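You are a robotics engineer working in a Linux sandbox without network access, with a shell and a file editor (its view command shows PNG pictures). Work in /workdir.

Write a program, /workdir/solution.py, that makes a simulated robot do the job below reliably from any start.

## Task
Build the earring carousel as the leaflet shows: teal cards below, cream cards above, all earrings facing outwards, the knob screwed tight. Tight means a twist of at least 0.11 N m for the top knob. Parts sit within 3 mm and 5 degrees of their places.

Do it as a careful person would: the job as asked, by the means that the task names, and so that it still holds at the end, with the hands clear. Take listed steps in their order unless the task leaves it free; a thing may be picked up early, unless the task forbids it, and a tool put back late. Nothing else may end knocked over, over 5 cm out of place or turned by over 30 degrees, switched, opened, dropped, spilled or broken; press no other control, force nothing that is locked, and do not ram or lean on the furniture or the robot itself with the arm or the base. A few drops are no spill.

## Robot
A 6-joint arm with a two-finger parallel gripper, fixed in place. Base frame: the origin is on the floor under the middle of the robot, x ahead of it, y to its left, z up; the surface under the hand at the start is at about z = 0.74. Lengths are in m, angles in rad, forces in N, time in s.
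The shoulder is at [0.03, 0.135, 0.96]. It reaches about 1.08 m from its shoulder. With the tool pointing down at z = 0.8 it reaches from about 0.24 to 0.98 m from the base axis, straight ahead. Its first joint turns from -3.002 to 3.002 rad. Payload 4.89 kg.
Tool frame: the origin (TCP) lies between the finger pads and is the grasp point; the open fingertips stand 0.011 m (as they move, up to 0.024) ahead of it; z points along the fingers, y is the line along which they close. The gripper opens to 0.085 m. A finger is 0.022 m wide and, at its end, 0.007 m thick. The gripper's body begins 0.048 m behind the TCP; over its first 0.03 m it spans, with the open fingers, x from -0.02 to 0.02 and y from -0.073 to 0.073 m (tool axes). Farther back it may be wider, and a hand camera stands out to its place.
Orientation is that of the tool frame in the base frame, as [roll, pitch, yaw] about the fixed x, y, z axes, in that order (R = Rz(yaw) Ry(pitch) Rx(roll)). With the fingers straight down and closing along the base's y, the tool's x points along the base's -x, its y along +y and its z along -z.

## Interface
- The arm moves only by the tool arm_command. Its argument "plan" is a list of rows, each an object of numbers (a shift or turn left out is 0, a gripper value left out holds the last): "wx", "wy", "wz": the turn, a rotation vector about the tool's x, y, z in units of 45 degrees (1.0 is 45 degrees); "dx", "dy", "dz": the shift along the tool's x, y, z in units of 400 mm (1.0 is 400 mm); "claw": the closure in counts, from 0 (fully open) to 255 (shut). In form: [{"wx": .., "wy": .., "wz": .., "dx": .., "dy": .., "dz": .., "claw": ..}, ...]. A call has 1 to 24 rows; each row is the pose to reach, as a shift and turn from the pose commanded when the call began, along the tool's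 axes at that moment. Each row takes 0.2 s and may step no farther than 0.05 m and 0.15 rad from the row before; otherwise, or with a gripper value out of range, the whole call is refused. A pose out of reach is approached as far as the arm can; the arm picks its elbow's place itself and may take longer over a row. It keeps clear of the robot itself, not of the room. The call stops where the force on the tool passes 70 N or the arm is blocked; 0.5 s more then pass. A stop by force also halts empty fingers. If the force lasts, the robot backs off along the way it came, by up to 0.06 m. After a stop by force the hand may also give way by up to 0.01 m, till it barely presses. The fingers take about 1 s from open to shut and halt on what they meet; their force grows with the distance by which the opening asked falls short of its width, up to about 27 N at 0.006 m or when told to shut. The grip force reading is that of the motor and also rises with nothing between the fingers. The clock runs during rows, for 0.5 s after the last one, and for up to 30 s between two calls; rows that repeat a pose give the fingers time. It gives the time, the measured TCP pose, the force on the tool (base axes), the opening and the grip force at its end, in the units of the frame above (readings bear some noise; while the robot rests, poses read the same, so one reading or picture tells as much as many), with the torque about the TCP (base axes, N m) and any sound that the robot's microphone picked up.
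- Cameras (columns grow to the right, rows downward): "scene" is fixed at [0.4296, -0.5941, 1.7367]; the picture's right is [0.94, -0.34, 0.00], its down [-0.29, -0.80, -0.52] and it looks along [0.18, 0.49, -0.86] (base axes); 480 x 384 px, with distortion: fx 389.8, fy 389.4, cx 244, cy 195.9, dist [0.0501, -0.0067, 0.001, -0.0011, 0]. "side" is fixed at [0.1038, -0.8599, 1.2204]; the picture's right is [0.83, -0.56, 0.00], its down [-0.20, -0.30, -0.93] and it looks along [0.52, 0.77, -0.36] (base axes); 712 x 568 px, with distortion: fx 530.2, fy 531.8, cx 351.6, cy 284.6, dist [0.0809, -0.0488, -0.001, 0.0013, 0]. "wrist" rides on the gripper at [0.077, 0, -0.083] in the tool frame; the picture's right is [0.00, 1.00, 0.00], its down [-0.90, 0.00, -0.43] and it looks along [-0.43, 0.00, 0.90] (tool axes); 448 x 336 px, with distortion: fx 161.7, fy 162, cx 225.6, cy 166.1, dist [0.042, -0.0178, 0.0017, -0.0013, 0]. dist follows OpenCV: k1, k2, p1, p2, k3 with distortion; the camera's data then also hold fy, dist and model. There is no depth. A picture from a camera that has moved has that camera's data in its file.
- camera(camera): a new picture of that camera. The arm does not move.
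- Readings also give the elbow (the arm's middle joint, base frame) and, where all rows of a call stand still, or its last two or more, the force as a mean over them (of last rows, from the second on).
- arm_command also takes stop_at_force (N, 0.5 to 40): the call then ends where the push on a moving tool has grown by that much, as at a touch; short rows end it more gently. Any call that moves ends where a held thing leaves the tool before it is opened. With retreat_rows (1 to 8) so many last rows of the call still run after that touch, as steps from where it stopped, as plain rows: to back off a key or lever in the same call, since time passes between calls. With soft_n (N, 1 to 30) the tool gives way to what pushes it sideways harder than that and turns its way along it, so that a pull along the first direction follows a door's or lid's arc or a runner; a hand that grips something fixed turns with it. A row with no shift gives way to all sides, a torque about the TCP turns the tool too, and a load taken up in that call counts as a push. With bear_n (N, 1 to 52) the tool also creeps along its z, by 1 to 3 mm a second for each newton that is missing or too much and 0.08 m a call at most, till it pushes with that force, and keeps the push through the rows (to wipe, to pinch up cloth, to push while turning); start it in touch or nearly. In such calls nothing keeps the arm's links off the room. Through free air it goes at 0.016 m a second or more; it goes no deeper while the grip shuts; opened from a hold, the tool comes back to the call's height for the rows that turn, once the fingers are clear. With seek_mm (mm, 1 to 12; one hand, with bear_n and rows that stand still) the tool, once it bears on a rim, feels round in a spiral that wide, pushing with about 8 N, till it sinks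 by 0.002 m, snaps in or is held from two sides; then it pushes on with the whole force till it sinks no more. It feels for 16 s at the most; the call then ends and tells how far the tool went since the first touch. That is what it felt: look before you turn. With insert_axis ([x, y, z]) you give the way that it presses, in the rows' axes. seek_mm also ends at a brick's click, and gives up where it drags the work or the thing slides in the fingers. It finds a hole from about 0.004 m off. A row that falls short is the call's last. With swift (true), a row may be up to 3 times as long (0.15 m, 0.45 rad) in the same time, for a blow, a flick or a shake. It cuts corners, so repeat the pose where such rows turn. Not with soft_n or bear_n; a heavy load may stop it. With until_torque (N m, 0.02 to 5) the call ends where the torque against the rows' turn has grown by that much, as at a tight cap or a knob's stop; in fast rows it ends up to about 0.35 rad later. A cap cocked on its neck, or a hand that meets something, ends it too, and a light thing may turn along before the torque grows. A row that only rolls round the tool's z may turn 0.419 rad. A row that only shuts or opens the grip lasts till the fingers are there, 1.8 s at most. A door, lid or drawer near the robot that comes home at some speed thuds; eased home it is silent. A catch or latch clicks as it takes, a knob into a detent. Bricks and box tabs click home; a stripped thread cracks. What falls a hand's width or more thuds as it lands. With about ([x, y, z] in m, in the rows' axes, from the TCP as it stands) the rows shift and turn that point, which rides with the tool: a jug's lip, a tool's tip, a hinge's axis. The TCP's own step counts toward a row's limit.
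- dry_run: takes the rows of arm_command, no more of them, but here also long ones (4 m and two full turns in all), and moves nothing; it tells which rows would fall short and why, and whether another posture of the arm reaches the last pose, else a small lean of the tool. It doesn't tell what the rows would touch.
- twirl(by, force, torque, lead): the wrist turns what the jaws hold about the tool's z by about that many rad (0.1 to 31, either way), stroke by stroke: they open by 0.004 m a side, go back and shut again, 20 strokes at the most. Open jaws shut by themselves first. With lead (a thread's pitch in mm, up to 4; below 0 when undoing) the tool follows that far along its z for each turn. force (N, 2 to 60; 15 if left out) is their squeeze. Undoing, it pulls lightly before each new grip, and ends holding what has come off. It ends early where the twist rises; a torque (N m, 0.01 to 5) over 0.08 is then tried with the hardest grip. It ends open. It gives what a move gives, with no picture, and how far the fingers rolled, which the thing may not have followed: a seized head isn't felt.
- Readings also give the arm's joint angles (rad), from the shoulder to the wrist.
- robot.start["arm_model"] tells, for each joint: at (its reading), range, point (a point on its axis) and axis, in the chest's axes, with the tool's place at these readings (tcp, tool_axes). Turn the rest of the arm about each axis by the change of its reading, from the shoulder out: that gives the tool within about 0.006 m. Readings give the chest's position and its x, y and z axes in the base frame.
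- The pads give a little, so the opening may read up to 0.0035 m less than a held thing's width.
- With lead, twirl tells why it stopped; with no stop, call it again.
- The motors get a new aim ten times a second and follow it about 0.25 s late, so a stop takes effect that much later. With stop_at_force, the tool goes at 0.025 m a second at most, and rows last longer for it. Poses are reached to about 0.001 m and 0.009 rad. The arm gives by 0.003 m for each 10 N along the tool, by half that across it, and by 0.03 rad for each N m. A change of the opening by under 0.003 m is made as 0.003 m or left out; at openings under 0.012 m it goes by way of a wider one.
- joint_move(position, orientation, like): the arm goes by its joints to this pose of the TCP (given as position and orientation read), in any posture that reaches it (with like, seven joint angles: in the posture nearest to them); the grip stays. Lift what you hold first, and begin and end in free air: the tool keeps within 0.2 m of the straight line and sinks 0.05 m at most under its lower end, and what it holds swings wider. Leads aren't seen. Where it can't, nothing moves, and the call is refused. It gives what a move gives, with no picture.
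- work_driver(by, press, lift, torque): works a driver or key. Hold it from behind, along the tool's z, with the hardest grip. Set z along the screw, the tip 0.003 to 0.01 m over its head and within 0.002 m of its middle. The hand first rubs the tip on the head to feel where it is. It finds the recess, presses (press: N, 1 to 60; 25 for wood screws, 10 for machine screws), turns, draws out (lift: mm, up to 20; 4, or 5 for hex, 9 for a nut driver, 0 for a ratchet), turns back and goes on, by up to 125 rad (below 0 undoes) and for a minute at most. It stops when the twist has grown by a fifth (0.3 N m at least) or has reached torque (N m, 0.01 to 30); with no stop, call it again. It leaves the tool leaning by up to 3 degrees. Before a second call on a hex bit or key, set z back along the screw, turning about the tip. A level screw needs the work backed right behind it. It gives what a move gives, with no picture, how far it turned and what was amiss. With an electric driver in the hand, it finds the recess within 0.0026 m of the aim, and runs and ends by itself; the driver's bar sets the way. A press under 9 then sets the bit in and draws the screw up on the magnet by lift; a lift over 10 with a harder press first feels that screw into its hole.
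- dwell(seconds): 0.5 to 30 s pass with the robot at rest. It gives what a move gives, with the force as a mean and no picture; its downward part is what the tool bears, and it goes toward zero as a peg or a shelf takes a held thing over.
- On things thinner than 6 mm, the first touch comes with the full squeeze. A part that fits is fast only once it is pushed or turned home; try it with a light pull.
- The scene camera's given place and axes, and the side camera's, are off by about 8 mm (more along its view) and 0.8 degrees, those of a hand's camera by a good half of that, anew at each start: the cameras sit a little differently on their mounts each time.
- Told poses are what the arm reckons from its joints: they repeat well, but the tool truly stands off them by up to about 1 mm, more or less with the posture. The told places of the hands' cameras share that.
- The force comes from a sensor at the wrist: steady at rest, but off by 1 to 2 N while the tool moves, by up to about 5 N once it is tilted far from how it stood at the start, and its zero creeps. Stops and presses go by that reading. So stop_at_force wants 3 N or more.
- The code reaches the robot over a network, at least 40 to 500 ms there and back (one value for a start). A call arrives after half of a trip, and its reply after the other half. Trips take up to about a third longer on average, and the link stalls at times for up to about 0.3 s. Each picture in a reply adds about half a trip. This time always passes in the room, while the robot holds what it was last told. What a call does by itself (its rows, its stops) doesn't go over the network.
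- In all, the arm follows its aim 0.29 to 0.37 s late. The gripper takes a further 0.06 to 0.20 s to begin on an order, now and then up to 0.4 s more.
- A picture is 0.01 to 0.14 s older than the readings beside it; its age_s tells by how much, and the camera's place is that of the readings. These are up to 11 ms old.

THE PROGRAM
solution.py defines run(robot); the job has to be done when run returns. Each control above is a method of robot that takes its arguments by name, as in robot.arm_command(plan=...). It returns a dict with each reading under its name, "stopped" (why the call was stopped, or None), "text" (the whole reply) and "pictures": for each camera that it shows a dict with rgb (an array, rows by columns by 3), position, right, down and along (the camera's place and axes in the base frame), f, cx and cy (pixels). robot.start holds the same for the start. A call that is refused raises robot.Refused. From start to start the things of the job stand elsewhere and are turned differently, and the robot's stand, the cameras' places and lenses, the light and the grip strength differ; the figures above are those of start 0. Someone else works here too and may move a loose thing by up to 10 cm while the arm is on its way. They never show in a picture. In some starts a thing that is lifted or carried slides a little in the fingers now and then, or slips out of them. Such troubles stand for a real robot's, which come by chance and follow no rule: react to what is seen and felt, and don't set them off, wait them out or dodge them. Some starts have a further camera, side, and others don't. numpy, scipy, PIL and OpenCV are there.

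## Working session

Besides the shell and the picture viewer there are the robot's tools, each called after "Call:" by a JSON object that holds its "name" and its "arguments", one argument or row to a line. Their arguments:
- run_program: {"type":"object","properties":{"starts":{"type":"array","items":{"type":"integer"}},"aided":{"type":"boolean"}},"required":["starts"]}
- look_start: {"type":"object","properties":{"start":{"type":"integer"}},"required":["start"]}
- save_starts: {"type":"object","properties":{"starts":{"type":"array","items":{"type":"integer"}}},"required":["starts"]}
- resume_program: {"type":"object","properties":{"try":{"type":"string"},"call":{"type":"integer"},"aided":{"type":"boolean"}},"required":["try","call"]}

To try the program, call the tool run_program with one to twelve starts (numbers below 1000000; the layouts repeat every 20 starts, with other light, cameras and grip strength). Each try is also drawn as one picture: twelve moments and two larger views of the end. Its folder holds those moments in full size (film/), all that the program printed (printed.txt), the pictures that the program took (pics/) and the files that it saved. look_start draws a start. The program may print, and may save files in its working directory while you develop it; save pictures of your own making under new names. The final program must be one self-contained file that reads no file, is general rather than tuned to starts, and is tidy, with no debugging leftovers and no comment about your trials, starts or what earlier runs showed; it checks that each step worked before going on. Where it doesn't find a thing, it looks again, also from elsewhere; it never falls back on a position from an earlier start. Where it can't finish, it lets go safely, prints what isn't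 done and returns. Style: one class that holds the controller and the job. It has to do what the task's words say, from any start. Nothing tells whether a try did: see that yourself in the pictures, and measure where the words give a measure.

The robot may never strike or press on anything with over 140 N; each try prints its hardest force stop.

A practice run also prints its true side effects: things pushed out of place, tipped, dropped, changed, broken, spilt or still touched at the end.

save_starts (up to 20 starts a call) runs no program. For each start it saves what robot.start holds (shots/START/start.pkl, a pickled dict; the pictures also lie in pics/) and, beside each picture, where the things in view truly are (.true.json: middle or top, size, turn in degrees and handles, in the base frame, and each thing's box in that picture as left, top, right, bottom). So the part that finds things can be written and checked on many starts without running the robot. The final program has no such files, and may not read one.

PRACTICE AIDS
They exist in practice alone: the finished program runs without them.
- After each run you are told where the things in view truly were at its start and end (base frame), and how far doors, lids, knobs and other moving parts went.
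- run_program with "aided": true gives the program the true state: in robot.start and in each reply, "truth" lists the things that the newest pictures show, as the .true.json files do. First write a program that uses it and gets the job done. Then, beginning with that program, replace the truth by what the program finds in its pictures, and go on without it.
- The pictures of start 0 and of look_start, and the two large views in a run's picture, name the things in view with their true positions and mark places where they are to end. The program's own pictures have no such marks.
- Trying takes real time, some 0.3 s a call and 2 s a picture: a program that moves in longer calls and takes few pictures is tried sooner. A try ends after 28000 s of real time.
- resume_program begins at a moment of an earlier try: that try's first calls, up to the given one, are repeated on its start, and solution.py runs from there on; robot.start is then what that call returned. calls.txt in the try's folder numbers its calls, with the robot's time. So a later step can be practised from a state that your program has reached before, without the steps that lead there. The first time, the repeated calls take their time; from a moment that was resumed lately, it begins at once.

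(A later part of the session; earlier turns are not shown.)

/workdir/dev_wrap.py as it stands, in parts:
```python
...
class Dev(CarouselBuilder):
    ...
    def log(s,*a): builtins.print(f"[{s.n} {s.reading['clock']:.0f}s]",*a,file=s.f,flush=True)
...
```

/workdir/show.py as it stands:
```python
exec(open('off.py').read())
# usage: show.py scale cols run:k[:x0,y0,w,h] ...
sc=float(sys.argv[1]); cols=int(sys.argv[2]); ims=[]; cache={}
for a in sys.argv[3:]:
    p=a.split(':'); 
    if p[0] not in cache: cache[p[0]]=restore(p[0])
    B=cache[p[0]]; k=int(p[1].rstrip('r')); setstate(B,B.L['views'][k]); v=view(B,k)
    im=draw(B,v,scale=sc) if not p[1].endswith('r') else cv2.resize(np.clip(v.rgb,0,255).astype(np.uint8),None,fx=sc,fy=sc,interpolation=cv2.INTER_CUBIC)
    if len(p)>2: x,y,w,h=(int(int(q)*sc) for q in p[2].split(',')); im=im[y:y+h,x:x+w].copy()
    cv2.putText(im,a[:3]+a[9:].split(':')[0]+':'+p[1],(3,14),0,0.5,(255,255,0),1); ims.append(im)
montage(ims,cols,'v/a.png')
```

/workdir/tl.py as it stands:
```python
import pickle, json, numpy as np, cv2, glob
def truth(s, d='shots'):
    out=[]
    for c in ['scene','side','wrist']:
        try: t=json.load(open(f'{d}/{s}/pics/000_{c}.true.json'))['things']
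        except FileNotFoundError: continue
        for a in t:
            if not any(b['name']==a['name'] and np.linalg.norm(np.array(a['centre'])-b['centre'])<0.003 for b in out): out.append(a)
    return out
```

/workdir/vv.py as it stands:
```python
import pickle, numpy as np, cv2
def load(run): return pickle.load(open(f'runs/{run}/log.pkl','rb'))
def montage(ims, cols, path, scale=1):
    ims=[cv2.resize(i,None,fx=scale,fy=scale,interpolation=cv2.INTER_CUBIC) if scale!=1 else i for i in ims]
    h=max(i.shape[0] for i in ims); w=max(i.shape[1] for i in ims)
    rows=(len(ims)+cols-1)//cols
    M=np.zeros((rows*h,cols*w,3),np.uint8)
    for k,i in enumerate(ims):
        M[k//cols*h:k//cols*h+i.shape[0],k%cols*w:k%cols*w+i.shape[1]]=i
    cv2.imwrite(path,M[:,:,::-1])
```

```bash
cd /workdir && cat > lg.sh <<'E'
# usage: lg.sh run pattern n
sed 's/  */ /g' runs/$1/log.txt | awk -v p="$2" -v n="$3" '$0~p&&!f{f=1} f&&c++<n' | cut -c1-${4:-190}
E
sh lg.sh 020_start0 "STEP 3" 45; tail -22 runs/020_start0/calls.txt | cut -c1-200 | head -8
```

```text
[65 196s] STEP 3 teal card 1
[67 201s] measure rack v [24] True 58/59 move [ 0.5 0.1 0. 0. 0. -0.1] err [-1. -0.6 0.9] yaw 0.0 tilt 0
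[67 201s] seated teal card 27/42 move [-0.5 0.3 1.2 -0. -4.8 0. ] err [ 1. -0.6 0.4] yaw -0.2 tilt 1
[67 201s] read True pattern 0.46
[67 201s] PICK teal card tilt 40 gyaw 90.0 roll 1.0 span 0.65 gaps [20. 18.3 20. 20. 20. 20. ]
[69 206s] measure rack v [25] True 64/64 move [-0.7 -0.2 0. 0. 0. -0.1] err [-0.4 -0.3 0.9] yaw 0.0 tilt 0
[73 213s] picked w 0.002 err [ 1.5 -0.1 1. ] yaw -0.3 tilt 0
[73 213s] ENTER roll -1.5 gaps [20. 14. 20. 20. 20. 20.] held err [ 1.5 -0.1 1. ] yaw -0.3 tilt 0
[73 213s] STOP [] row 5: the held thing left the tool; the [0.7381, -0.2969, 0.8767] [0.1, -0.1, 0.2] 0.0 
[74 213s] SLIDE teal card world [ 3.4 -15.6 -88.8] tilt 0.0 -> 90.0 at [0.744, -0.32, 0.742] after 3.6 w 0.0
[74 215s] PRINT Setback at teal card 1: the arm stopped in row 5: the held thing left the tool; the commanded pose is now the measured one.
[78 221s] LOST ['teal card'] v 26
[78 221s] search teal card [26] 0.9 at [ 744.9 -321.4 1. ] lean 90 x_up 1.00 top -175 base None err [ 0.9 -1.4 -0.6] yaw -5.7 tilt 90 cpu 0.9
[80 225s] search teal card [26, 27] 0.93 at [ 744. -320.1 1. ] lean 90 x_up 1.00 top -175 base None err [ 0. -0.1 -0.6] yaw -8.7 tilt 90 cpu 1.3
[80 225s] LOCATED teal card at [ 744. -320.1 1. ] lean 90 x_up -1.00 top -175 base None err [ 0. -0.1 -0.6] yaw 40.2 tilt 90
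[81 233s] STOP [3] row 9: the force on the tool changed by a [0.7442, -0.3201, 0.7686] [-0.3, 0.2, -0.4] 0.016 
[82 235s] STOP [8.0] [0.6419, -0.235, 0.768] [3.1, -1.4, 8.7] 0.016 
[83 241s] STOP [8.0] [0.512, -0.181, 0.768] [2.9, 0.4, 8.8] 0.016 
[84 246s] STOP [8.0] [0.4316, -0.1561, 0.7682] [2.7, -0.9, 7.5] 0.0157 
[86 252s] DRAG True 64 at [ 430.9 -155. 1. ] lean 90 x_up -1.00 top -175 base None err [-2.1 7. -0.6] yaw 41.2 tilt 90
[88 254s] measure teal card v [28] True 78/78 move [ 0. 8.2 -2.1 1.3 0. 0. ] err [ 0.6 -0.2 -0.6] yaw 40.0 tilt 90
[89 262s] STOP [3] row 8: the force on the tool changed by a [0.4574, -0.1611, 0.7679] [-0.2, 0.3, 0.8] 0.0157 
[90 264s] STOP [8.0] [0.4122, -0.0401, 0.7676] [0.0, -3.7, 7.5] 0.0164 
[91 270s] STOP [8.0] [0.3697, 0.0928, 0.7674] [1.0, -4.2, 9.3] 0.0167 
[92 275s] STOP [8.0] [0.341, 0.1638, 0.7675] [0.8, -3.1, 8.4] 0.0164 
[94 281s] DRAG True 63 at [316. 164. 1.] lean 90 x_up -1.00 top -176 base None err [-6. 22. -0.6] yaw 36.0 tilt 90
[96 283s] LOST ['teal card'] v 29
[96 283s] measure teal card v [29] False 20/80 move [ 0. -2.6 -2.8 -4. -0. -0. ] err [-6. 22. -0.6] yaw 36.0 tilt 90
[97 286s] PRINT Setback at teal card 1: the arm did not get where it was sent.
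[99 289s] PRINT Setback at teal card 1: the arm did not get where it was sent.
[101 291s] PRINT Setback at teal card 1: the arm did not get where it was sent.
[103 293s] PRINT Setback at teal card 1: the arm did not get where it was sent.
[105 296s] PRINT Setback at teal card 1: the arm did not get where it was sent.
[107 298s] PRINT Setback at teal card 1: the arm did not get where it was sent.
[109 300s] PRINT Setback at teal card 1: the arm did not get where it was sent.
[109 300s] STEP 4 clearing the hand
[111 302s] PRINT Setback at clearing the hand: the arm did not get where it was sent.
[113 305s] PRINT Setback at clearing the hand: the arm did not get where it was sent.
[115 307s] PRINT Setback at clearing the hand: the arm did not get where it was sent.
[117 309s] PRINT Setback at clearing the hand: the arm did not get where it was sent.
[119 312s] PRINT Setback at clearing the hand: the arm did not get where it was sent.
[121 314s] PRINT Setback at clearing the hand: the arm did not get where it was sent.
[123 316s] PRINT Setback at clearing the hand: the arm did not get where it was sent.
[125 319s] PRINT Setback at clearing the hand: the arm did not get where it was sent.
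[125 319s] PRINT Not done: teal card 1, teal card 2, teal card 3, teal card 4, the spacer, the small tier, the knob, cream card 1, cream card 2, cream card 3, cream card 4
104 294.6 s arm_command
105 295.5 s arm_command
106 296.9 s arm_command
107 297.8 s arm_command
108 299.2 s arm_command
109 300.1 s arm_command
110 301.5 s arm_command
111 302.4 s arm_command
```

```bash
cd /workdir && cat off.py calls.py
```

```text
import glob,pickle,time,sys
for f in sorted(glob.glob('src/*.py')): exec(compile(open(f).read() if f<'src/c' else '',f,'exec'))
exec(compile(''.join(open(f).read() for f in sorted(glob.glob('src/[c-y]_*.py'))),'cls','exec'))
from vv import montage
from tl import truth
np.set_printoptions(precision=2,suppress=True,linewidth=170)
class Fake:
    def __init__(s,start): s.start=pickle.load(open(f'shots/{start%20}/start.pkl','rb'))
    def camera(s,camera): return {'pictures':{'wrist':s.pic}}
def replay(B,e):
    B.robot.pic=e['pic']; B.tool=lambda:e['tool']; B.reading=dict(B.reading,width=e.get('width',0.085)); v=B.snap(); v.tag=e['tag']; v.e=e; return v
def draw(B,v,things=None,scale=3):
    im=cv2.resize(np.clip(v.rgb,0,255).astype(np.uint8),None,fx=scale,fy=scale,interpolation=cv2.INTER_CUBIC)
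    for t in things or B.things:
        pose=inverse(B.camera(v))@t.pose
        for pts,n,mat in visible_edges(v,t.model,pose,B.in_the_way(v,t)):
            px=project(v,apply(pose,pts)); miss,found=find_edges(v,px,n,mat,2)
            for p,m,f in zip(px,miss,found):
                cv2.circle(im,tuple(np.round((p+.5)*scale-.5).astype(int).tolist()),1,(0,255,0) if f and abs(m)<.9 else (255,0,0),-1)
    return im
TN={'foot':'carousel foot','ring':'bearing ring','spacer':'spacer tube','knob':'top knob','rack':'card rack','teal card':'earring card','cream card':'earring card','other card':'earring card'}
def err(name,pose,T):
    c=apply(pose,[0,0,SHAPES[name].height/2]); m=[t for t in T if t['name']==TN.get(name,name)]
    if not m: return None
    t=min(m,key=lambda t:np.linalg.norm(np.array(t['centre'])-c))
    e=np.r_[(c-t['centre'])*1e3, wrap(heading(pose)-t['yaw']*DEG,QUARTER)/DEG if ('tier' in name or 'card' in name or name=='rack') else 0]
    return e.round(1)
def new(name,pose=None): return SimpleNamespace(name=name,model=SHAPES[name],pose=np.eye(4) if pose is None else pose)
def restore(run,k=None):
    L=pickle.load(open(f'runs/{run}/log.pkl','rb')); B=CarouselBuilder(Fake(int(run.split('start')[1])))
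    B.L=L
    if L['maps']: B.free_table,B.clutter_gap,B.clutter_top=L["maps"]
    setstate(B,L["end"] if k is None else L["views"][k]); L["maps"] and B.map_edge([]); return B
def setstate(B,e):
    B.things=[make(n,p,b) for n,p,b in e['things']]
    for t in B.things: t.base=None if t.base is None else B.things[t.base]
    B.held=None if e['held'] is None else B.things[e['held']]; B.in_hand=e['in_hand']; B.mount=e['mount']; B.table=e['table']; B.gains=e.get('gains',B.gains); B.aim=e['aim']; B.opening=e['opening']
def view(B,k): return replay(B,B.L['views'][k])
import pickle,sys,numpy as np
run,name,a,b=sys.argv[1],sys.argv[2],float(sys.argv[3]),float(sys.argv[4])
L=pickle.load(open(f'runs/{run}/log.pkl','rb'))
for n,k,r in L['calls']:
    if a<=r.get('clock',-1)<=b:
        p=np.array(r['position']); m=[t for t in r.get('truth',[]) if name in t['name']]
        t=min(m,key=lambda t:np.linalg.norm(p-t['centre'])) if m else {}
        print(r['clock'],list(k.values()),'STOP' if r['stopped'] else '',r['position'],'F',r['ft_force'],'T',r['ft_torque'],'w',r['width'],t.get('centre'),t.get('yaw'),t.get('tilt'),r.get('sound',''))
```

```bash
cd /workdir && cat > jl.py <<'E'
import pickle,sys,numpy as np
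np.set_printoptions(precision=3,suppress=True,linewidth=200)
L=pickle.load(open(f'runs/{sys.argv[1]}/log.pkl','rb')); a,b=float(sys.argv[2]),float(sys.argv[3])
for n,k,r in L['calls']:
    if a<=r.get('clock',-1)<=b: print(round(r['clock'],1),list(k.values()),np.array(r['position']),np.round(r['orientation'],2),np.round(r['joint angles'],2),r['ft_force'],r['width'],(r['stopped'] or '')[:60])
E
python3 jl.py 020_start0 278 293; python3 - <<'E'
import pickle
s=pickle.load(open('/workdir/shots/0/start.pkl','rb')); print(s['arm_model']['range'], s['arm_model']['point'][0], s['chest position'])
E
sh lg.sh 020_start4 "STEP 1" 26;  sh lg.sh 020_start4 "STEP 4" 42
```

```text
279.0 [8.0] [0.341 0.164 0.767] [-3.13  0.   -3.14] [0.11 0.16 0.   2.65 2.81 1.58 0.11] [0.8, -3.1, 8.4] 0.0164 
281.0 [] [0.339 0.165 0.805] [-3.14  0.   -3.14] [ 0.11 -0.01  0.    2.62  2.62  1.57  0.11] [-0.5, 0.4, -0.6] 0.0157 
283.3 [] [0.372 0.163 0.838] [ 3.14 -0.35 -3.14] [0.07 0.1  0.   2.28 2.03 1.54 0.07] [-0.3, 0.4, -0.4] 0.0851 
286.3 [] [0.262 0.206 0.944] [3.14 0.29 2.71] [ 0.52 -0.53  0.    2.54  2.19  1.81  0.93] [-0.4, 0.5, -0.4] 0.0851 
287.6 [] [0.262 0.206 0.944] [3.14 0.29 2.71] [ 0.52 -0.53  0.    2.54  2.18  1.8   0.93] [-0.4, 0.5, -0.3] 0.0851 
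288.6 [] [0.262 0.206 0.945] [3.14 0.29 2.71] [ 0.52 -0.53  0.    2.54  2.18  1.8   0.93] [-0.1, 0.6, -0.4] 0.0851 
289.9 [] [0.262 0.206 0.945] [3.14 0.29 2.71] [ 0.52 -0.53  0.    2.54  2.18  1.8   0.93] [-0.6, 0.5, -0.4] 0.0851 
290.9 [] [0.262 0.206 0.945] [3.14 0.29 2.71] [ 0.52 -0.53  0.    2.54  2.18  1.8   0.93] [-0.6, 0.3, -0.3] 0.0851 
292.2 [] [0.262 0.206 0.945] [3.14 0.29 2.71] [ 0.52 -0.53  0.    2.54  2.18  1.8   0.93] [-0.3, 0.4, -0.1] 0.0851 
[[-2.96706, 2.96706], [-1.65806, 1.95477], [0.0, 0.0], [0.03491, 2.86234], [-1.15192, 4.76475], [-2.96706, 2.96706], [-3.05433, 3.05433]] [0.06, 0.0, 0.0] [-0.0001, -0.0, 0.96]
[26 94s] STEP 1 the ring
[26 94s] PICK ring tilt 40 gyaw 112.5 roll -2.2 span 0.51 gaps [20. 12.6 20. 20. 10. 20. ]
[28 100s] measure ring v [13] True 82/85 move [-0.1 -0.2 0. 0. 0. 0.1] err [-0.3 -1.4 0.7] yaw 0.0 tilt 0
[30 102s] measure ring v [13, 14] True 149/168 move [ 0.2 -0.4 0. 0. 0. 0.9] err [-0.1 -1.8 0.7] yaw 0.0 tilt 0
[35 110s] hold kept 34 ring v 15 35/38 move [-0. 0.2 0.1 0. -0.3 -0.5] err [ 0.8 -1.4 0.9] yaw 0.0 tilt 0
[35 110s] picked w 0.0307 err [ 0.8 -1.4 0.9] yaw 0.0 tilt 0
[35 110s] ENTER roll -1.7 gaps [10.2 14.7 20. 20. 20. 20. ] held err [ 0.8 -1.4 0.9] yaw 0.0 tilt 0
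[35 110s] STOP [] row 5: the held thing left the tool; the [0.5182, 0.157, 0.8476] [-1.4, 1.3, -0.5] 0.0 
[36 110s] SLIDE ring world [ 74.8 17.9 -80.1] tilt 0.0 -> 0.0 at [0.591, 0.184, 0.745] after 4.1 w 0.0
[36 112s] PRINT Setback at the ring: the arm stopped in row 5: the held thing left the tool; the commanded pose is now the measured one.
[40 118s] LOST ['ring'] v 16
[40 118s] search ring [16] 0.86 at [590.9 182.9 4.2] lean 0 x_up 0.00 top 0 base None err [-0.1 -1.1 -0.1] yaw 0.0 tilt 0 cpu 1.3
[42 122s] search ring [16, 17] 0.95 at [591. 182.3 4.2] lean 0 x_up 0.00 top 0 base None err [-0. -1.7 -0.1] yaw 0.0 tilt 0 cpu 2.3
[42 122s] LOCATED ring at [591. 182.3 4.2] lean 0 x_up 0.00 top 0 base None err [-0. -1.7 -0.1] yaw 0.0 tilt 0
[42 122s] PICK ring tilt 40 gyaw 90.0 roll -2.4 span 0.51 gaps [20. 10.6 20. 20. 9.2 20. ]
[44 129s] measure ring v [18] True 81/84 move [-0.1 0.2 0. 0. 0. -0.1] err [-0.2 -1.6 -0.1] yaw 0.0 tilt 0
[46 132s] LOST ['ring'] v 19
[46 132s] measure ring v [18, 19] True 82/167 move [0. 0. 0. 0. 0. 0.2] err [55.8 14.4 -0.1] yaw 0.0 tilt 0
[46 132s] PRINT Setback at the ring: the ring is not where it was.
[50 137s] search ring [20] 0.86 at [535.4 167.5 4.2] lean 0 x_up 0.00 top 0 base None err [ 0.4 -0.5 -0.1] yaw 0.0 tilt 0 cpu 1.1
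[52 142s] search ring [20, 21] 0.94 at [535.1 167. 4.2] lean 0 x_up 0.00 top 0 base None err [ 0.1 -1. -0.1] yaw 0.0 tilt 0 cpu 2.0
[52 142s] LOCATED ring at [535.1 167. 4.2] lean 0 x_up 0.00 top 0 base None err [ 0.1 -1. -0.1] yaw 0.0 tilt 0
[52 142s] PICK ring tilt 40 gyaw -45.0 roll -1.7 span 0.33 gaps [20. 9.9 20. 20. 9.2 20. ]
[54 149s] measure ring v [22] True 84/85 move [ 0.1 -0. 0. 0. 0. -0.9] err [ 0.1 -0.8 -0.1] yaw 0.0 tilt 0
[56 151s] measure ring v [22, 23] True 162/168 move [0.1 0.2 0. 0. 0. 0.4] err [-0.1 -0.9 -0.1] yaw 0.0 tilt 0
[61 158s] hold CHANGED 15 ring v 24 6/79 move [ 0. -0. -2. -0. -0.1 -0.3] err [-0.3 -0.6 0. ] yaw 0.0 tilt 0
[105 257s] STEP 4 teal card 2
[107 261s] measure rack v [36] True 65/66 move [-0. -0. 0. 0. 0. 0.1] err [-0.4 -0.4 1.2] yaw 0.0 tilt 0
[107 261s] seated teal card 39/41 move [ 0.1 0.3 -0.2 0.1 0.6 0.1] err [ 0.8 -0.5 0.7] yaw 0.0 tilt 1
[107 261s] read True pattern 0.31
[107 261s] PICK teal card tilt 40 gyaw -90.0 roll -2.5 span 0.74 gaps [20. 18.3 20. 20. 20. 20. ]
[109 265s] measure rack v [37] True 60/60 move [ 0.2 1.1 0. 0. 0. -0.1] err [-0.6 -1.5 1.2] yaw 0.0 tilt 0
[113 272s] picked w 0.0019 err [ 0.7 -0.8 0.7] yaw -0.1 tilt 0
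[113 272s] ENTER roll 1.7 gaps [20. 14.3 20. 20. 20. 20. ] held err [ 0.7 -0.8 0.7] yaw -0.1 tilt 0
[113 272s] STOP [] row 10: the held thing left the tool; the [0.6998, -0.2745, 0.8669] [-0.8, 1.4, 1.4] 0.0 
[114 272s] SLIDE teal card world [ 39.4 55.5 -38.7] tilt 0.0 -> 1.0 at [0.746, -0.213, 0.782] after 4.6 w 0.0
[114 275s] PRINT Setback at teal card 2: the arm stopped in row 10: the held thing left the tool; the commanded pose is now the measured one.
[118 281s] LOST ['teal card'] v 38
[118 281s] search teal card [38] 0.91 at [ 676.9 -255.5 1. ] lean 90 x_up 1.00 top -21 base None err [ 0.9 -0.5 -0.3] yaw -20.9 tilt 90 cpu 0.8
[120 286s] search teal card [38, 39] 0.91 at [ 675.5 -255.5 1. ] lean 90 x_up 1.00 top -21 base None err [-0.5 -0.5 -0.3] yaw -14.2 tilt 90 cpu 1.4
[120 286s] LOCATED teal card at [ 675.5 -255.5 1. ] lean 90 x_up -1.00 top 159 base None err [-0.5 -0.5 -0.3] yaw 4.7 tilt 90
[121 292s] STOP [3] row 9: the force on the tool changed by a [0.6752, -0.2558, 0.769] [0.6, 0.3, 0.8] 0.0159 
[122 295s] STOP [8.0] row 3: the force on the tool passed its l [0.6752, -0.2566, 0.7691] [-0.5, 1.0, 1.5] 0.0159 
[123 296s] PRINT Setback at teal card 2: the arm stopped in row 3: the force on the tool passed its limit at 70 N (the readings are from after the stop); the commanded pose is now the measur
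[126 303s] STOP [3] row 8: the force on the tool changed by a [0.6755, -0.2551, 0.7689] [0.5, 1.5, 0.6] 0.0159 
[127 305s] STOP [8.0] [0.5664, -0.2997, 0.7689] [4.3, 1.1, 8.3] 0.0159 
[128 311s] STOP [8.0] [0.4346, -0.3279, 0.7685] [1.5, 4.4, 7.1] 0.0163 
[129 316s] STOP [8.0] [0.4128, -0.3639, 0.7687] [0.9, 4.1, 7.0] 0.0163 
[131 321s] DRAG True 57 at [ 412. -364.1 1. ] lean 90 x_up -1.00 top 159 base None err [-3. -4.1 -0.3] yaw 5.7 tilt 90
[133 323s] measure teal card v [40] True 78/78 move [ 0. -5.4 -1.2 0.2 0. -0. ] err [ 0.1 0.5 -0.3] yaw 5.4 tilt 90
[134 326s] STOP [3] row 8: the force on the tool changed by a [0.4152, -0.359, 0.769] [-0.6, 0.7, 1.4] 0.0163 
[135 328s] STOP [8.0] [0.3548, -0.4801, 0.7686] [1.5, 3.8, 7.8] 0.0163 
[136 334s] STOP [8.0] [0.3358, -0.5248, 0.7686] [1.8, 2.1, 6.8] 0.0163 
[138 339s] DRAG True 37 at [ 335.3 -524.1 1. ] lean 90 x_up -1.00 top 180 base None err [-0.7 -9.1 -0.3] yaw 16.1 tilt 90
[140 342s] measure teal card v [41] True 79/79 move [ 0. -2.7 0.9 11.4 0. -0. ] err [-1. 0.3 -0.3] yaw 4.7 tilt 90
[141 344s] STOP [3] row 8: the force on the tool changed by a [0.3472, -0.5173, 0.7688] [-0.3, 0.6, 0.2] 0.0155 
[142 347s] STOP [8.0] [0.2924, -0.5252, 0.7687] [0.4, 0.3, 9.6] 0.0155 
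[144 354s] DRAG True 23 at [ 280.3 -524. 1. ] lean 90 x_up -1.00 top 180 base None err [-0.7 -0. -0.3] yaw 12.1 tilt 90
[146 356s] measure teal card v [42] True 81/81 move [ 0. 4.5 1. 7.4 0. -0. ] err [-1.4 -0.2 -0.3] yaw 4.7 tilt 90
[147 359s] STOP [3] row 8: the force on the tool changed by a [0.2913, -0.5261, 0.7691] [-0.5, 1.3, 0.7] 0.0155 
[148 361s] STOP [8.0] [0.292, -0.5247, 0.7688] [0.6, 1.2, 7.1] 0.0155 
[150 364s] DRAG True 5 at [ 280.3 -524. 1. ] lean 90 x_up -1.00 top 180 base None err [-0.7 -0. -0.3] yaw 10.1 tilt 90
[152 367s] measure teal card v [43] True 81/81 move [ 0. 3.3 0.5 5.1 0. -0. ] err [-1.1 -0.3 -0.3] yaw 5.0 tilt 90
[153 369s] STOP [3] row 8: the force on the tool changed by a [0.2919, -0.526, 0.7688] [0.0, 0.6, 1.6] 0.0163 
[154 372s] STOP [8.0] [0.2924, -0.525, 0.7688] [0.0, 0.1, 6.8] 0.0163 
[156 375s] DRAG True 4 at [ 280.3 -524. 1. ] lean 90 x_up -1.00 top 180 base None err [-0.7 -0. -0.3] yaw 9.1 tilt 90
[158 377s] measure teal card v [44] True 80/80 move [ 0. 2.5 0.3 3.8 0. -0. ] err [-1. -0.2 -0.3] yaw 5.3 tilt 90
[159 380s] STOP [3] row 8: the force on the tool changed by a [0.2919, -0.5251, 0.769] [-0.4, 0.6, 0.8] 0.0163 
```

```bash
cd /workdir && sh lg.sh 020_start4 "^.159 " 16 150; echo; sh lg.sh 020_start7 "STEP 4" 52 170
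```

```text
[159 380s] STOP [3] row 8: the force on the tool changed by a [0.2919, -0.5251, 0.769] [-0.4, 0.6, 0.8] 0.0163 
[160 382s] STOP [8.0] [0.2921, -0.5248, 0.7688] [0.0, -0.1, 6.6] 0.0163 
[162 385s] DRAG True 4 at [ 280.3 -524. 1. ] lean 90 x_up -1.00 top 180 base None err [-0.7 -0. -0.3] yaw 8.1 tilt 90
[164 388s] measure teal card v [45] True 81/81 move [ 0. 1.8 0.2 2.6 0. -0. ] err [-1. -0.3 -0.3] yaw 5.5 tilt 90
[164 388s] PRINT Setback at teal card 2: there is no clear way to take the teal card.
[166 394s] PRINT Setback at teal card 2: there is no clear way to take the teal card.
[168 400s] PRINT Setback at teal card 2: there is no clear way to take the teal card.
[170 408s] PRINT Setback at teal card 2: there is no clear way to take the teal card.
[172 415s] PRINT Setback at teal card 2: there is no clear way to take the teal card.
[174 422s] PRINT Setback at teal card 2: there is no clear way to take the teal card.
[174 422s] STEP 5 clearing the hand
[176 428s] PRINT Not done: teal card 2, teal card 3, teal card 4, the spacer, the small tier, the knob, cream card 1, cream card 2, cream card 3, crea
[176 428s] real 685 cpu 117 pics 46

[86 238s] STEP 4 teal card 2
[88 242s] measure rack v [28] True 61/61 move [-0.2 -0.9 0. 0. 0. 0. ] err [-0.4 -0.2 1. ] yaw 0.0 tilt 0
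[88 242s] seated teal card 40/40 move [ 0. -0.4 -0.1 0. 0.3 -0. ] err [ 0.6 -1.2 0.5] yaw -0.4 tilt 1
[88 242s] read True pattern 0.42
[88 242s] PICK teal card tilt 40 gyaw -90.0 roll -1.7 span 0.68 gaps [20. 18.6 20. 20. 20. 20. ]
[90 247s] measure rack v [29] True 76/76 move [ 0.3 0.7 0. 0. 0. -0. ] err [-1.1 -0.5 1. ] yaw 0.0 tilt 0
[94 254s] picked w 0.002 err [-0.1 -1.8 0.7] yaw -0.5 tilt 0
[94 254s] ENTER roll -0.2 gaps [20. 14. 20. 20. 20. 20.] held err [-0.1 -1.8 0.7] yaw -0.5 tilt 0
[96 259s] measure large tier v [30] True 209/258 move [ 0.2 0.3 0. 0. 0. -0.3] err [-0. 0.2 0.5] yaw -0.2 tilt 0
[97 261s] STOP [3] row 5: the force on the tool changed by a [0.4842, -0.4054, 0.8656] [-1.8, 1.1, 0.5] 0.002 
[101 265s] measure large tier v [31] True 224/263 move [-0.3 -0.2 0. 0. 0. -0.2] err [-0.7 0.2 0.5] yaw -0.4 tilt 0
[102 268s] STOP [3] row 5: the force on the tool changed by a [0.4832, -0.4035, 0.8654] [-1.4, 0.5, -0.7] 0.002 
[106 272s] measure large tier v [32] True 209/264 move [-0.3 -0.4 0. 0. 0. 0.2] err [-0.9 0. 0.5] yaw -0.2 tilt 0
[107 274s] STOP [3] row 6: the force on the tool changed by a [0.4846, -0.4066, 0.8656] [-1.1, 1.2, 0.5] 0.002 
[111 279s] measure large tier v [33] True 215/256 move [-0.2 -0.7 0. 0. 0. -0.3] err [-1. -0.2 0.5] yaw -0.5 tilt 0
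[112 281s] STOP [3] row 5: the force on the tool changed by a [0.4819, -0.4035, 0.8657] [-1.7, 0.3, 0.0] 0.002 
[116 285s] measure large tier v [34] True 202/257 move [-0.4 -0.4 0. 0. 0. 0. ] err [-1. 0.1 0.5] yaw -0.5 tilt 0
[117 287s] STOP [3] row 6: the force on the tool changed by a [0.4857, -0.4076, 0.8657] [-1.4, 0.8, 0.9] 0.002 
[121 292s] measure large tier v [35] True 213/256 move [-0.3 -0.6 0. 0. 0. -0.1] err [-1. -0. 0.5] yaw -0.6 tilt 0
[122 294s] STOP [3] row 5: the force on the tool changed by a [0.4856, -0.4037, 0.8656] [-2.1, 0.7, 0.1] 0.002 
[126 299s] measure large tier v [36] True 217/258 move [-0.3 -0.5 0. 0. 0. 0.1] err [-0.9 0.1 0.5] yaw -0.5 tilt 0
[127 301s] STOP [3] row 6: the force on the tool changed by a [0.4826, -0.4071, 0.8659] [-1.9, 1.0, 0.1] 0.002 
[131 305s] measure large tier v [37] True 220/258 move [-0.4 -0.5 0. 0. 0. 0. ] err [-1. 0.1 0.5] yaw -0.4 tilt 0
[132 308s] STOP [3] row 5: the force on the tool changed by a [0.4808, -0.4017, 0.8657] [-2.0, 0.2, 0.4] 0.002 
[136 312s] measure large tier v [38] True 209/255 move [-0.6 -0.4 0. 0. 0. 0.1] err [-1. 0.3 0.5] yaw -0.3 tilt 0
[137 314s] STOP [3] row 5: the force on the tool changed by a [0.4871, -0.4084, 0.8656] [-1.8, 0.3, 0.1] 0.002 
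[139 317s] PRINT Setback at teal card 2: the teal card does not go in.
[141 318s] SLIDE teal card world [ 0.9 0.5 -0.4] tilt 0.0 -> 35.0 at [0.623, -0.259, 0.79] after 69.3 w 0.002
[141 322s] STOP [4] row 8: the force on the tool changed by a [0.6032, -0.2814, 0.8059] [-2.0, 1.3, 0.3] 0.002 
[142 324s] let go at -0.1 F [-2.0, 1.3, 0.3]
[146 331s] LOST ['teal card'] v 39
[146 331s] search teal card [39] 0.86 at [ 620.4 -264.6 1. ] lean 90 x_up 1.00 top -111 base None err [-0.6 0.4 -0.5] yaw -15.5 tilt 90 cpu 0.8
[148 336s] search teal card [39, 40] 0.95 at [ 620.8 -264.7 1. ] lean 90 x_up 1.00 top -111 base None err [-0.2 0.3 -0.5] yaw 21.0 tilt 90 cpu 1.4
[148 336s] LOCATED teal card at [ 620.8 -264.7 1. ] lean 90 x_up 1.00 top -111 base None err [-0.2 0.3 -0.5] yaw 21.0 tilt 90
[149 342s] STOP [3] row 9: the force on the tool changed by a [0.6212, -0.2641, 0.7684] [0.1, 0.3, 0.2] 0.016 
[150 345s] STOP [8.0] [0.6206, -0.1317, 0.7676] [-0.7, -3.2, 7.8] 0.0168 
[151 350s] STOP [8.0] [0.5789, 0.0013, 0.7679] [0.7, -2.4, 6.0] 0.0165 
[152 356s] STOP [8.0] [0.577, 0.0073, 0.7678] [0.7, -2.7, 8.6] 0.0165 
[154 360s] DRAG True 51 at [576.2 8.4 1. ] lean 90 x_up 1.00 top -111 base None err [-2.8 15.4 -0.5] yaw 20.0 tilt 90
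[156 362s] measure teal card v [41] False 16/80 move [ 0. -0.6 1.3 0.8 -0. -0. ] err [-2.8 15.4 -0.5] yaw 20.0 tilt 90
[158 366s] LOST ['teal card'] v 42
[158 366s] search teal card [42] 0.88 at [579. -8. 1.] lean 90 x_up 1.00 top -110 base None err [-0. -1. -0.5] yaw 2.2 tilt 90 cpu 0.9
[160 371s] search teal card [42, 43] 0.95 at [579.5 -7.5 1. ] lean 90 x_up 1.00 top -110 base None err [ 0.5 -0.5 -0.5] yaw -24.7 tilt 90 cpu 1.4
[160 371s] LOCATED teal card at [579.5 -7.5 1. ] lean 90 x_up 1.00 top -110 base None err [ 0.5 -0.5 -0.5] yaw -24.7 tilt 90
[161 376s] STOP [3] row 8: the force on the tool changed by a [0.5795, -0.0075, 0.7683] [-0.3, 0.3, 0.7] 0.0165 
[162 378s] STOP [8.0] [0.5759, 0.0284, 0.7678] [-2.1, -0.5, 9.7] 0.0165 
[163 384s] STOP [8.0] [0.5759, 0.0287, 0.7679] [1.1, -0.4, 6.8] 0.0165 
[165 388s] DRAG True 30 at [575.2 29.6 1. ] lean 90 x_up 1.00 top 135 base None err [ 1.2 -0.4 -0.5] yaw 44.4 tilt 90
[167 391s] measure teal card v [44] False 9/79 move [ 0. -1. 1.5 -0.5 0. 0. ] err [ 1.2 -0.4 -0.5] yaw 44.4 tilt 90
[169 397s] LOST ['teal card'] v 45
[169 397s] search teal card [45] 0.88 at [573.1 28.9 1. ] lean 90 x_up 1.00 top -114 base None err [-0.9 -1.1 -0.5] yaw 23.7 tilt 90 cpu 0.8
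[171 402s] search teal card [45, 46] 0.95 at [573.8 29.7 1. ] lean 90 x_up 1.00 top -114 base None err [-0.2 -0.3 -0.5] yaw -2.6 tilt 90 cpu 1.4
```

```bash
cd /workdir && sh lg.sh 020_start8 "STEP 6" 24 170; echo;  sh lg.sh 020_start6 "LOST" 12 170; echo; sh lg.sh 020_start11 "STEP 8" 22 170;  sh lg.sh 020_start11 "STEP 13" 24 170
```

```text
[151 344s] STEP 6 teal card 4
[153 350s] measure rack v [41] True 62/62 move [-0. 0.1 0. 0. 0. 0.3] err [-0.1 0.4 0.4] yaw 0.0 tilt 0
[153 350s] seated teal card 37/39 move [ 0.1 -0.1 -0.2 -0. 0.9 -0.2] err [ 2.3 -0.1 -0.1] yaw -0.3 tilt 1
[153 350s] read True pattern 0.37
[153 350s] PICK teal card tilt 40 gyaw 90.0 roll 1.8 span 0.74 gaps [20. 18.3 20. 20. 20. 20. ]
[155 355s] measure rack v [42] True 60/60 move [-0.6 -0.8 0. 0. 0. -0.1] err [0.6 1.1 0.4] yaw 0.0 tilt 0
[159 361s] picked w 0.0022 err [1. 0.3 0. ] yaw -0.5 tilt 0
[159 361s] ENTER roll -1.6 gaps [20. 14.6 20. 20. 20. 20. ] held err [1. 0.3 0. ] yaw -0.5 tilt 0
[159 361s] STOP [] row 10: the held thing left the tool; the [0.9127, -0.1, 0.877] [0.7, -1.4, -0.9] 0.0 
[160 361s] SLIDE teal card world [ -2.5 36.5 -87.1] tilt 0.0 -> 84.0 at [0.916, -0.071, 0.744] after 4.7 w 0.0
[160 364s] PRINT Setback at teal card 4: the arm stopped in row 10: the held thing left the tool; the commanded pose is now the measured one.
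[164 370s] LOST ['teal card'] v 43
[164 370s] search teal card [43] 0.81 at [917.2 -72.4 1. ] lean 90 x_up 1.00 top -167 base None err [ 1.2 -1.4 -3.1] yaw 9.6 tilt 84 cpu 0.9
[166 377s] search teal card [43, 44] 0.91 at [916.2 -71.3 1. ] lean 90 x_up 1.00 top -169 base None err [ 0.2 -0.3 -3.1] yaw -10.8 tilt 84 cpu 1.3
[166 377s] LOCATED teal card at [916.2 -71.3 1. ] lean 90 x_up -1.00 top -169 base None err [ 0.2 -0.3 -3.1] yaw 21.8 tilt 84
[166 377s] DRAG False 66 at [916.2 -71.3 1. ] lean 90 x_up -1.00 top -169 base None err [ 0.2 -0.3 -3.1] yaw 21.8 tilt 84
[166 377s] PRINT Setback at teal card 4: there is no clear way to take the teal card.
[168 385s] DRAG False 66 at [916.2 -71.3 1. ] lean 90 x_up -1.00 top -169 base None err [ 0.2 -0.3 -3.1] yaw 21.8 tilt 84
[168 385s] PRINT Setback at teal card 4: there is no clear way to take the teal card.
[170 392s] DRAG False 66 at [916.2 -71.3 1. ] lean 90 x_up -1.00 top -169 base None err [ 0.2 -0.3 -3.1] yaw 21.8 tilt 84
[170 392s] PRINT Setback at teal card 4: there is no clear way to take the teal card.
[172 398s] DRAG False 66 at [916.2 -71.3 1. ] lean 90 x_up -1.00 top -169 base None err [ 0.2 -0.3 -3.1] yaw 21.8 tilt 84
[172 398s] PRINT Setback at teal card 4: there is no clear way to take the teal card.
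[174 405s] DRAG False 66 at [916.2 -71.3 1. ] lean 90 x_up -1.00 top -169 base None err [ 0.2 -0.3 -3.1] yaw 21.8 tilt 84

[55 176s] LOST ['knob'] v 21
[55 176s] hold kept 198 large tier v 21 37/412 move [ 0.2 -0.1 0.1 -0. -0.9 -0.5] err [ 0.3 -0.3 -0.2] yaw -0.4 tilt 0
[55 176s] measure foot v [21] True 49/49 move [-0.2 0.1 0. 0. 0. 0. ] err [-0.5 0.5 -0.7] yaw 0.0 tilt 0
[57 183s] entered [-0.2 0.1] h 157.3 F [-2.9, 1.1, -3.4]
[58 191s] let go at -0.1 F [-3.9, -1.4, 2.5]
[62 202s] measure foot v [22] True 236/237 move [-0.4 0.3 0. 0. 0. 0. ] err [-0.8 0.8 -0.7] yaw 0.0 tilt 0
[62 202s] measure large tier v [22] True 236/237 move [-0. 0. 0. 0. 0. -0.] err [ 0.2 -0.2 -0.2] yaw -0.4 tilt 0
[62 202s] seated large tier 237/237 move [ 0. -0.1 0.7 0. 0. -0. ] err [ 0.2 -0.2 -0.2] yaw -0.4 tilt 0
[62 202s] STEP 3 teal card 1
[64 206s] search knob [23] 0.0 at [1216.6 -770.9 12.4] lean 90 x_up -1.00 top 177 base None err [ 783.6 -474.9 3.2] yaw 0.0 tilt 0 cpu 1.4
[64 206s] PRINT Setback at teal card 1: there is no clear view of the knob.
[66 212s] PRINT Setback at teal card 1: there is no clear view of the knob.

[163 403s] STEP 8 the small tier
[163 403s] PICK small tier tilt 0 gyaw 0.0 roll -0.7 span 0.42 gaps [20. 20. 20. 20. 20. 20.]
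[165 407s] measure small tier v [47] True 181/182 move [0.6 0.9 0. 0. 0. 0.4] err [-0.1 0.4 -0.1] yaw 0.6 tilt 0
[167 409s] measure small tier v [47, 48] True 432/451 move [-0.2 0.2 0. 0. 0. -0.1] err [-0.3 0.6 -0.1] yaw 0.5 tilt 0
[170 415s] STOP [] row 6: the held thing left the tool; the [0.493, -0.2905, 0.8473] [1.1, 0.1, 0.2] 0.0 
[171 415s] SLIDE small tier world [ -1.3 -0. -38.4] tilt 0.0 -> 0.0 at [0.492, -0.291, 0.775] after 1.7 w 0.0
[171 416s] PRINT Setback at the small tier: the arm stopped in row 6: the held thing left the tool; the commanded pose is now the measured one.
[175 423s] LOST ['small tier'] v 49
[175 423s] search small tier [49] 0.97 at [ 491.8 -290.6 35. ] lean 0 x_up 0.00 top 0 base None err [-0.2 0.4 -0.1] yaw 0.3 tilt 0 cpu 2.2
[177 429s] search small tier [49, 50] 0.94 at [ 492.2 -290.5 35. ] lean 0 x_up 0.00 top 0 base None err [ 0.2 0.5 -0.1] yaw 0.3 tilt 0 cpu 4.9
[177 429s] LOCATED small tier at [ 492.2 -290.5 35. ] lean 0 x_up 0.00 top 0 base None err [ 0.2 0.5 -0.1] yaw 0.3 tilt 0
[177 429s] PICK small tier tilt 0 gyaw 0.0 roll -0.8 span 0.42 gaps [20. 20. 20. 20. 20. 20.]
[179 437s] measure small tier v [51] True 181/181 move [ 0. 0.1 0. 0. 0. -0. ] err [ 0.2 0.5 -0.1] yaw 0.3 tilt 0
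[181 440s] measure small tier v [51, 52] True 436/449 move [ 0.2 0.2 0. 0. 0. -0. ] err [ 0.5 0.6 -0.1] yaw 0.2 tilt 0
[186 447s] hold CHANGED 181 small tier v 53 255/282 move [ 0.1 0.6 -0.3 0. -0.1 0.1] err [ 0.3 0.3 -0.1] yaw 0.3 tilt 0
[186 447s] picked w 0.0331 err [ 0.3 0.3 -0.1] yaw 0.3 tilt 0
[186 447s] ENTER roll -0.8 gaps [19.9 20. 20. 20. 20. 20. ] held err [ 0.3 0.3 -0.1] yaw 0.3 tilt 0
[188 452s] hold CHANGED 210 small tier v 54 214/247 move [-0. 0. -0.2 -0. -0.1 -0.1] err [0.3 0.9 0.3] yaw 0.5 tilt 0
[188 452s] measure foot v [54] True 44/44 move [ 0.1 -0.8 0. 0. 0. 0. ] err [-0.8 -0.5 -0.6] yaw 0.0 tilt 0
[190 458s] entered [-0.2 -0.7] h 62.3 F [1.4, 3.4, 1.2]
[191 461s] let go at 0.1 F [1.3, 4.1, 2.9]
[195 470s] measure foot v [55] True 204/217 move [ 0.8 -1.1 0. 0. 0. -0. ] err [-0.1 -0.8 -0.6] yaw 0.0 tilt 0
[267 777s] STEP 13 cream card 4
[269 783s] measure rack v [73] True 39/39 move [ 0.7 -0.7 0. 0. 0. -0.1] err [-0.7 0.4 0.4] yaw 0.0 tilt 0
[269 783s] seated cream card 25/29 move [ 0. 0. -0. -0.1 0.3 0. ] err [ 1.3 1.6 -0.1] yaw 0.3 tilt 1
[271 788s] measure rack v [74] True 74/74 move [-0.9 1.2 0. 0. 0. 0.1] err [ 0.4 -0.6 0.4] yaw 0.0 tilt 0
[271 788s] seated cream card 28/37 move [-0.2 0.3 0.3 0.1 -2.2 -0.1] err [ 2.7 0. -0.1] yaw 0.5 tilt 1
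[271 788s] read True pattern 0.14
[271 788s] PICK cream card tilt 15 gyaw -90.0 roll 1.2 span 0.51 gaps [20. 20. 20. 20. 20. 20.]
[273 791s] measure rack v [75] True 73/73 move [-0. 0.1 0. 0. 0. 0. ] err [ 0.4 -0.6 0.4] yaw 0.0 tilt 0
[276 796s] STOP [] row 4: the held thing left the tool; the [0.6826, -0.0742, 0.8574] [0.9, 0.4, 0.0] 0.0 
[277 796s] SLIDE cream card world [ -1.2 0.1 -29. ] tilt 1.0 -> 1.0 at [0.68, -0.076, 0.782] after 1.5 w 0.0
[277 798s] PRINT Setback at cream card 4: the arm stopped in row 4: the held thing left the tool; the commanded pose is now the measured one.
[281 804s] LOST ['cream card'] v 76
[281 804s] search cream card [76] 0.08 at [1232.8 -377.2 33.8] lean 46 x_up 0.32 top -115 base None err [ 552.8 -301.2 -8.3] yaw 37.4 tilt 1 cpu 0.8
[281 804s] PRINT Setback at cream card 4: there is no clear view of the cream card.
[283 808s] PRINT Setback at cream card 4: there is no clear view of the cream card.
[285 810s] PRINT Setback at cream card 4: there is no clear view of the cream card.
[287 813s] PRINT Setback at cream card 4: there is no clear view of the cream card.
[289 816s] PRINT Setback at cream card 4: there is no clear view of the cream card.
[291 818s] PRINT Setback at cream card 4: there is no clear view of the cream card.
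[293 821s] PRINT Setback at cream card 4: there is no clear view of the cream card.
[293 821s] STEP 14 clearing the hand
[295 824s] PRINT Not done: cream card 4
[295 824s] real 1626 cpu 116 pics 77
```

```bash
cd /workdir && python3 show.py 1.4 2 020_start6:21r 020_start6:23r 020_start11:76r 020_start8:44r; python3 calls.py 020_start7 card 258 270 | cut -c1-200; sh lg.sh 020_start7 "70 N" 1; grep -B4 "its limit" runs/020_start7/log.txt | cut -c1-170; sed -n '/^def cover/,/^def best_sil/p' src/b_vision.py
```

```text
258.9 []  [0.4841, -0.4043, 0.8809] F [-2.0, 1.2, -0.9] T [-0.18, -0.28, 0.02] w 0.002 [0.491, -0.41, 0.835] 134.0 0 
260.9 [5]  [0.4845, -0.4053, 0.8691] F [-2.0, 0.9, -1.1] T [-0.15, -0.3, 0.07] w 0.002 [0.492, -0.411, 0.823] 134.0 0 
262.6 [3] STOP [0.4842, -0.4054, 0.8656] F [-1.8, 1.1, 0.5] T [-0.12, -0.23, 0.05] w 0.002 [0.492, -0.411, 0.82] 134.0 0 
263.7 []  [0.4843, -0.4055, 0.8811] F [-2.4, 0.4, -1.0] T [-0.11, -0.36, 0.11] w 0.002 [0.492, -0.411, 0.835] 134.0 0 
265.4 []  [0.4842, -0.4055, 0.8812] F [-2.4, 0.7, -1.1] T [-0.16, -0.36, 0.07] w 0.002 [0.492, -0.411, 0.835] 134.0 0 
267.5 [5]  [0.4829, -0.4035, 0.8695] F [-1.5, 0.3, -0.1] T [-0.05, -0.19, 0.05] w 0.002 [0.49, -0.409, 0.823] 134.0 0 
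269.3 [3] STOP [0.4832, -0.4035, 0.8654] F [-1.4, 0.5, -0.7] T [-0.09, -0.23, 0.04] w 0.002 [0.491, -0.409, 0.82] 134.0 0 
[204 496s] PRINT Setback at teal card 2: the arm stopped in row 4: the force on the tool passed its limit at 70 N (the readings are from after the stop); the commanded pose is now the measur
[201 486s]   search teal card [54, 55] 0.96 at [576.   33.7   1. ] lean 90 x_up 1.00 top -122 base None err [-0.  -0.3 -0.5] yaw 31.8 tilt 90 cpu 1.6
[201 486s]   LOCATED teal card at [576.   33.7   1. ] lean 90 x_up 1.00 top -122 base None err [-0.  -0.3 -0.5] yaw 31.8 tilt 90
[202 492s]    STOP [3] row 8: the force on the tool changed by a [0.5759, 0.0333, 0.7685] [0.2, -0.2, 0.0] 0.016 
[203 494s]    STOP [8.0] row 4: the force on the tool passed its l [0.5756, 0.0325, 0.7683] [-0.3, 0.5, 0.3] 0.016 
[204 496s] PRINT Setback at teal card 2: the arm stopped in row 4: the force on the tool passed its limit at 70 N (the readings are from after the stop); the commanded po
def cover(view, model, pose):
    """The pixels that a model covers, its pose given in the camera's frame."""
    mask = np.zeros(view.valid.shape, np.uint8)
    for part in model.solids:
        points = apply(pose, part.corners)
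        if points[:, 2].max() > 20 * MM:
            cv2.fillConvexPoly(mask, cv2.convexHull(np.round(project(view, points)).astype(np.int32)), 1)
    return mask > 0


def sight_lines(view):
    """For each pixel the point that it shows at a depth of 1, in the camera's frame."""
    pixels = np.stack(np.indices(view.valid.shape)[::-1], axis=-1)
    return np.dstack([(pixels - view.centre) / view.focal, np.ones(view.valid.shape)])


def depth_image(view, model, pose):
    """The depth at which each pixel shows a model, whose pose is given in the camera's frame."""
    depth, lines, eye = np.full(view.valid.shape, np.inf), sight_lines(view), inverse(pose)[:3, 3]
    for part in model.solids:
        mask = cover(view, SimpleNamespace(solids=[part]), pose)
        slope = lines[mask] @ pose[:3, :3] @ part.planes[:, :3].T
        reach = -(part.planes[:, :3] @ eye + part.planes[:, 3]) / np.minimum(slope, -1e-9)
        depth[mask] = np.minimum(depth[mask], np.where(slope < -0.02, reach, 0).max(axis=1))
    return depth


def silhouette_worth(views, model, turns, centres, floor):
    """For many poses of a model at once: the sum of the views' evidence over its silhouettes, and their area."""
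    hull = ConvexHull(np.vstack([part.corners for part in model.solids]))
    a, b, c = hull.points[hull.simplices].transpose(1, 0, 2)
    facets, rotations = np.cross(b - a, c - a) / 4, turns.as_matrix()
    samples = np.random.default_rng(0).permutation(model.skin)[:150] - model.centre
    points = centres[:, None] + samples @ rotations.transpose(0, 2, 1)
    worth, area = np.zeros((2, len(centres)))
    for view in views:
        local = apply(inverse(view.camera), points)
        columns, rows = np.clip(np.round(project(view, local)), 0, np.subtract(view.valid.shape[::-1], 1)).astype(int).T
        evidence = view.evidence[rows, columns].T * (local[..., 2] < view.depth[rows, columns].T + 3 * MM)
        size = np.abs(np.einsum("ni,nij->nj", unit(centres - view.camera[:3, 3]), rotations) @ facets.T).sum(axis=1)
        worth += size * np.where(points[..., 2] < floor - 2 * MM, -1, evidence).mean(axis=1)
        area += size * (evidence != 0).mean(axis=1)
    return worth, area


def best_silhouette(views, model, turns, centres, freedom, floor):
```

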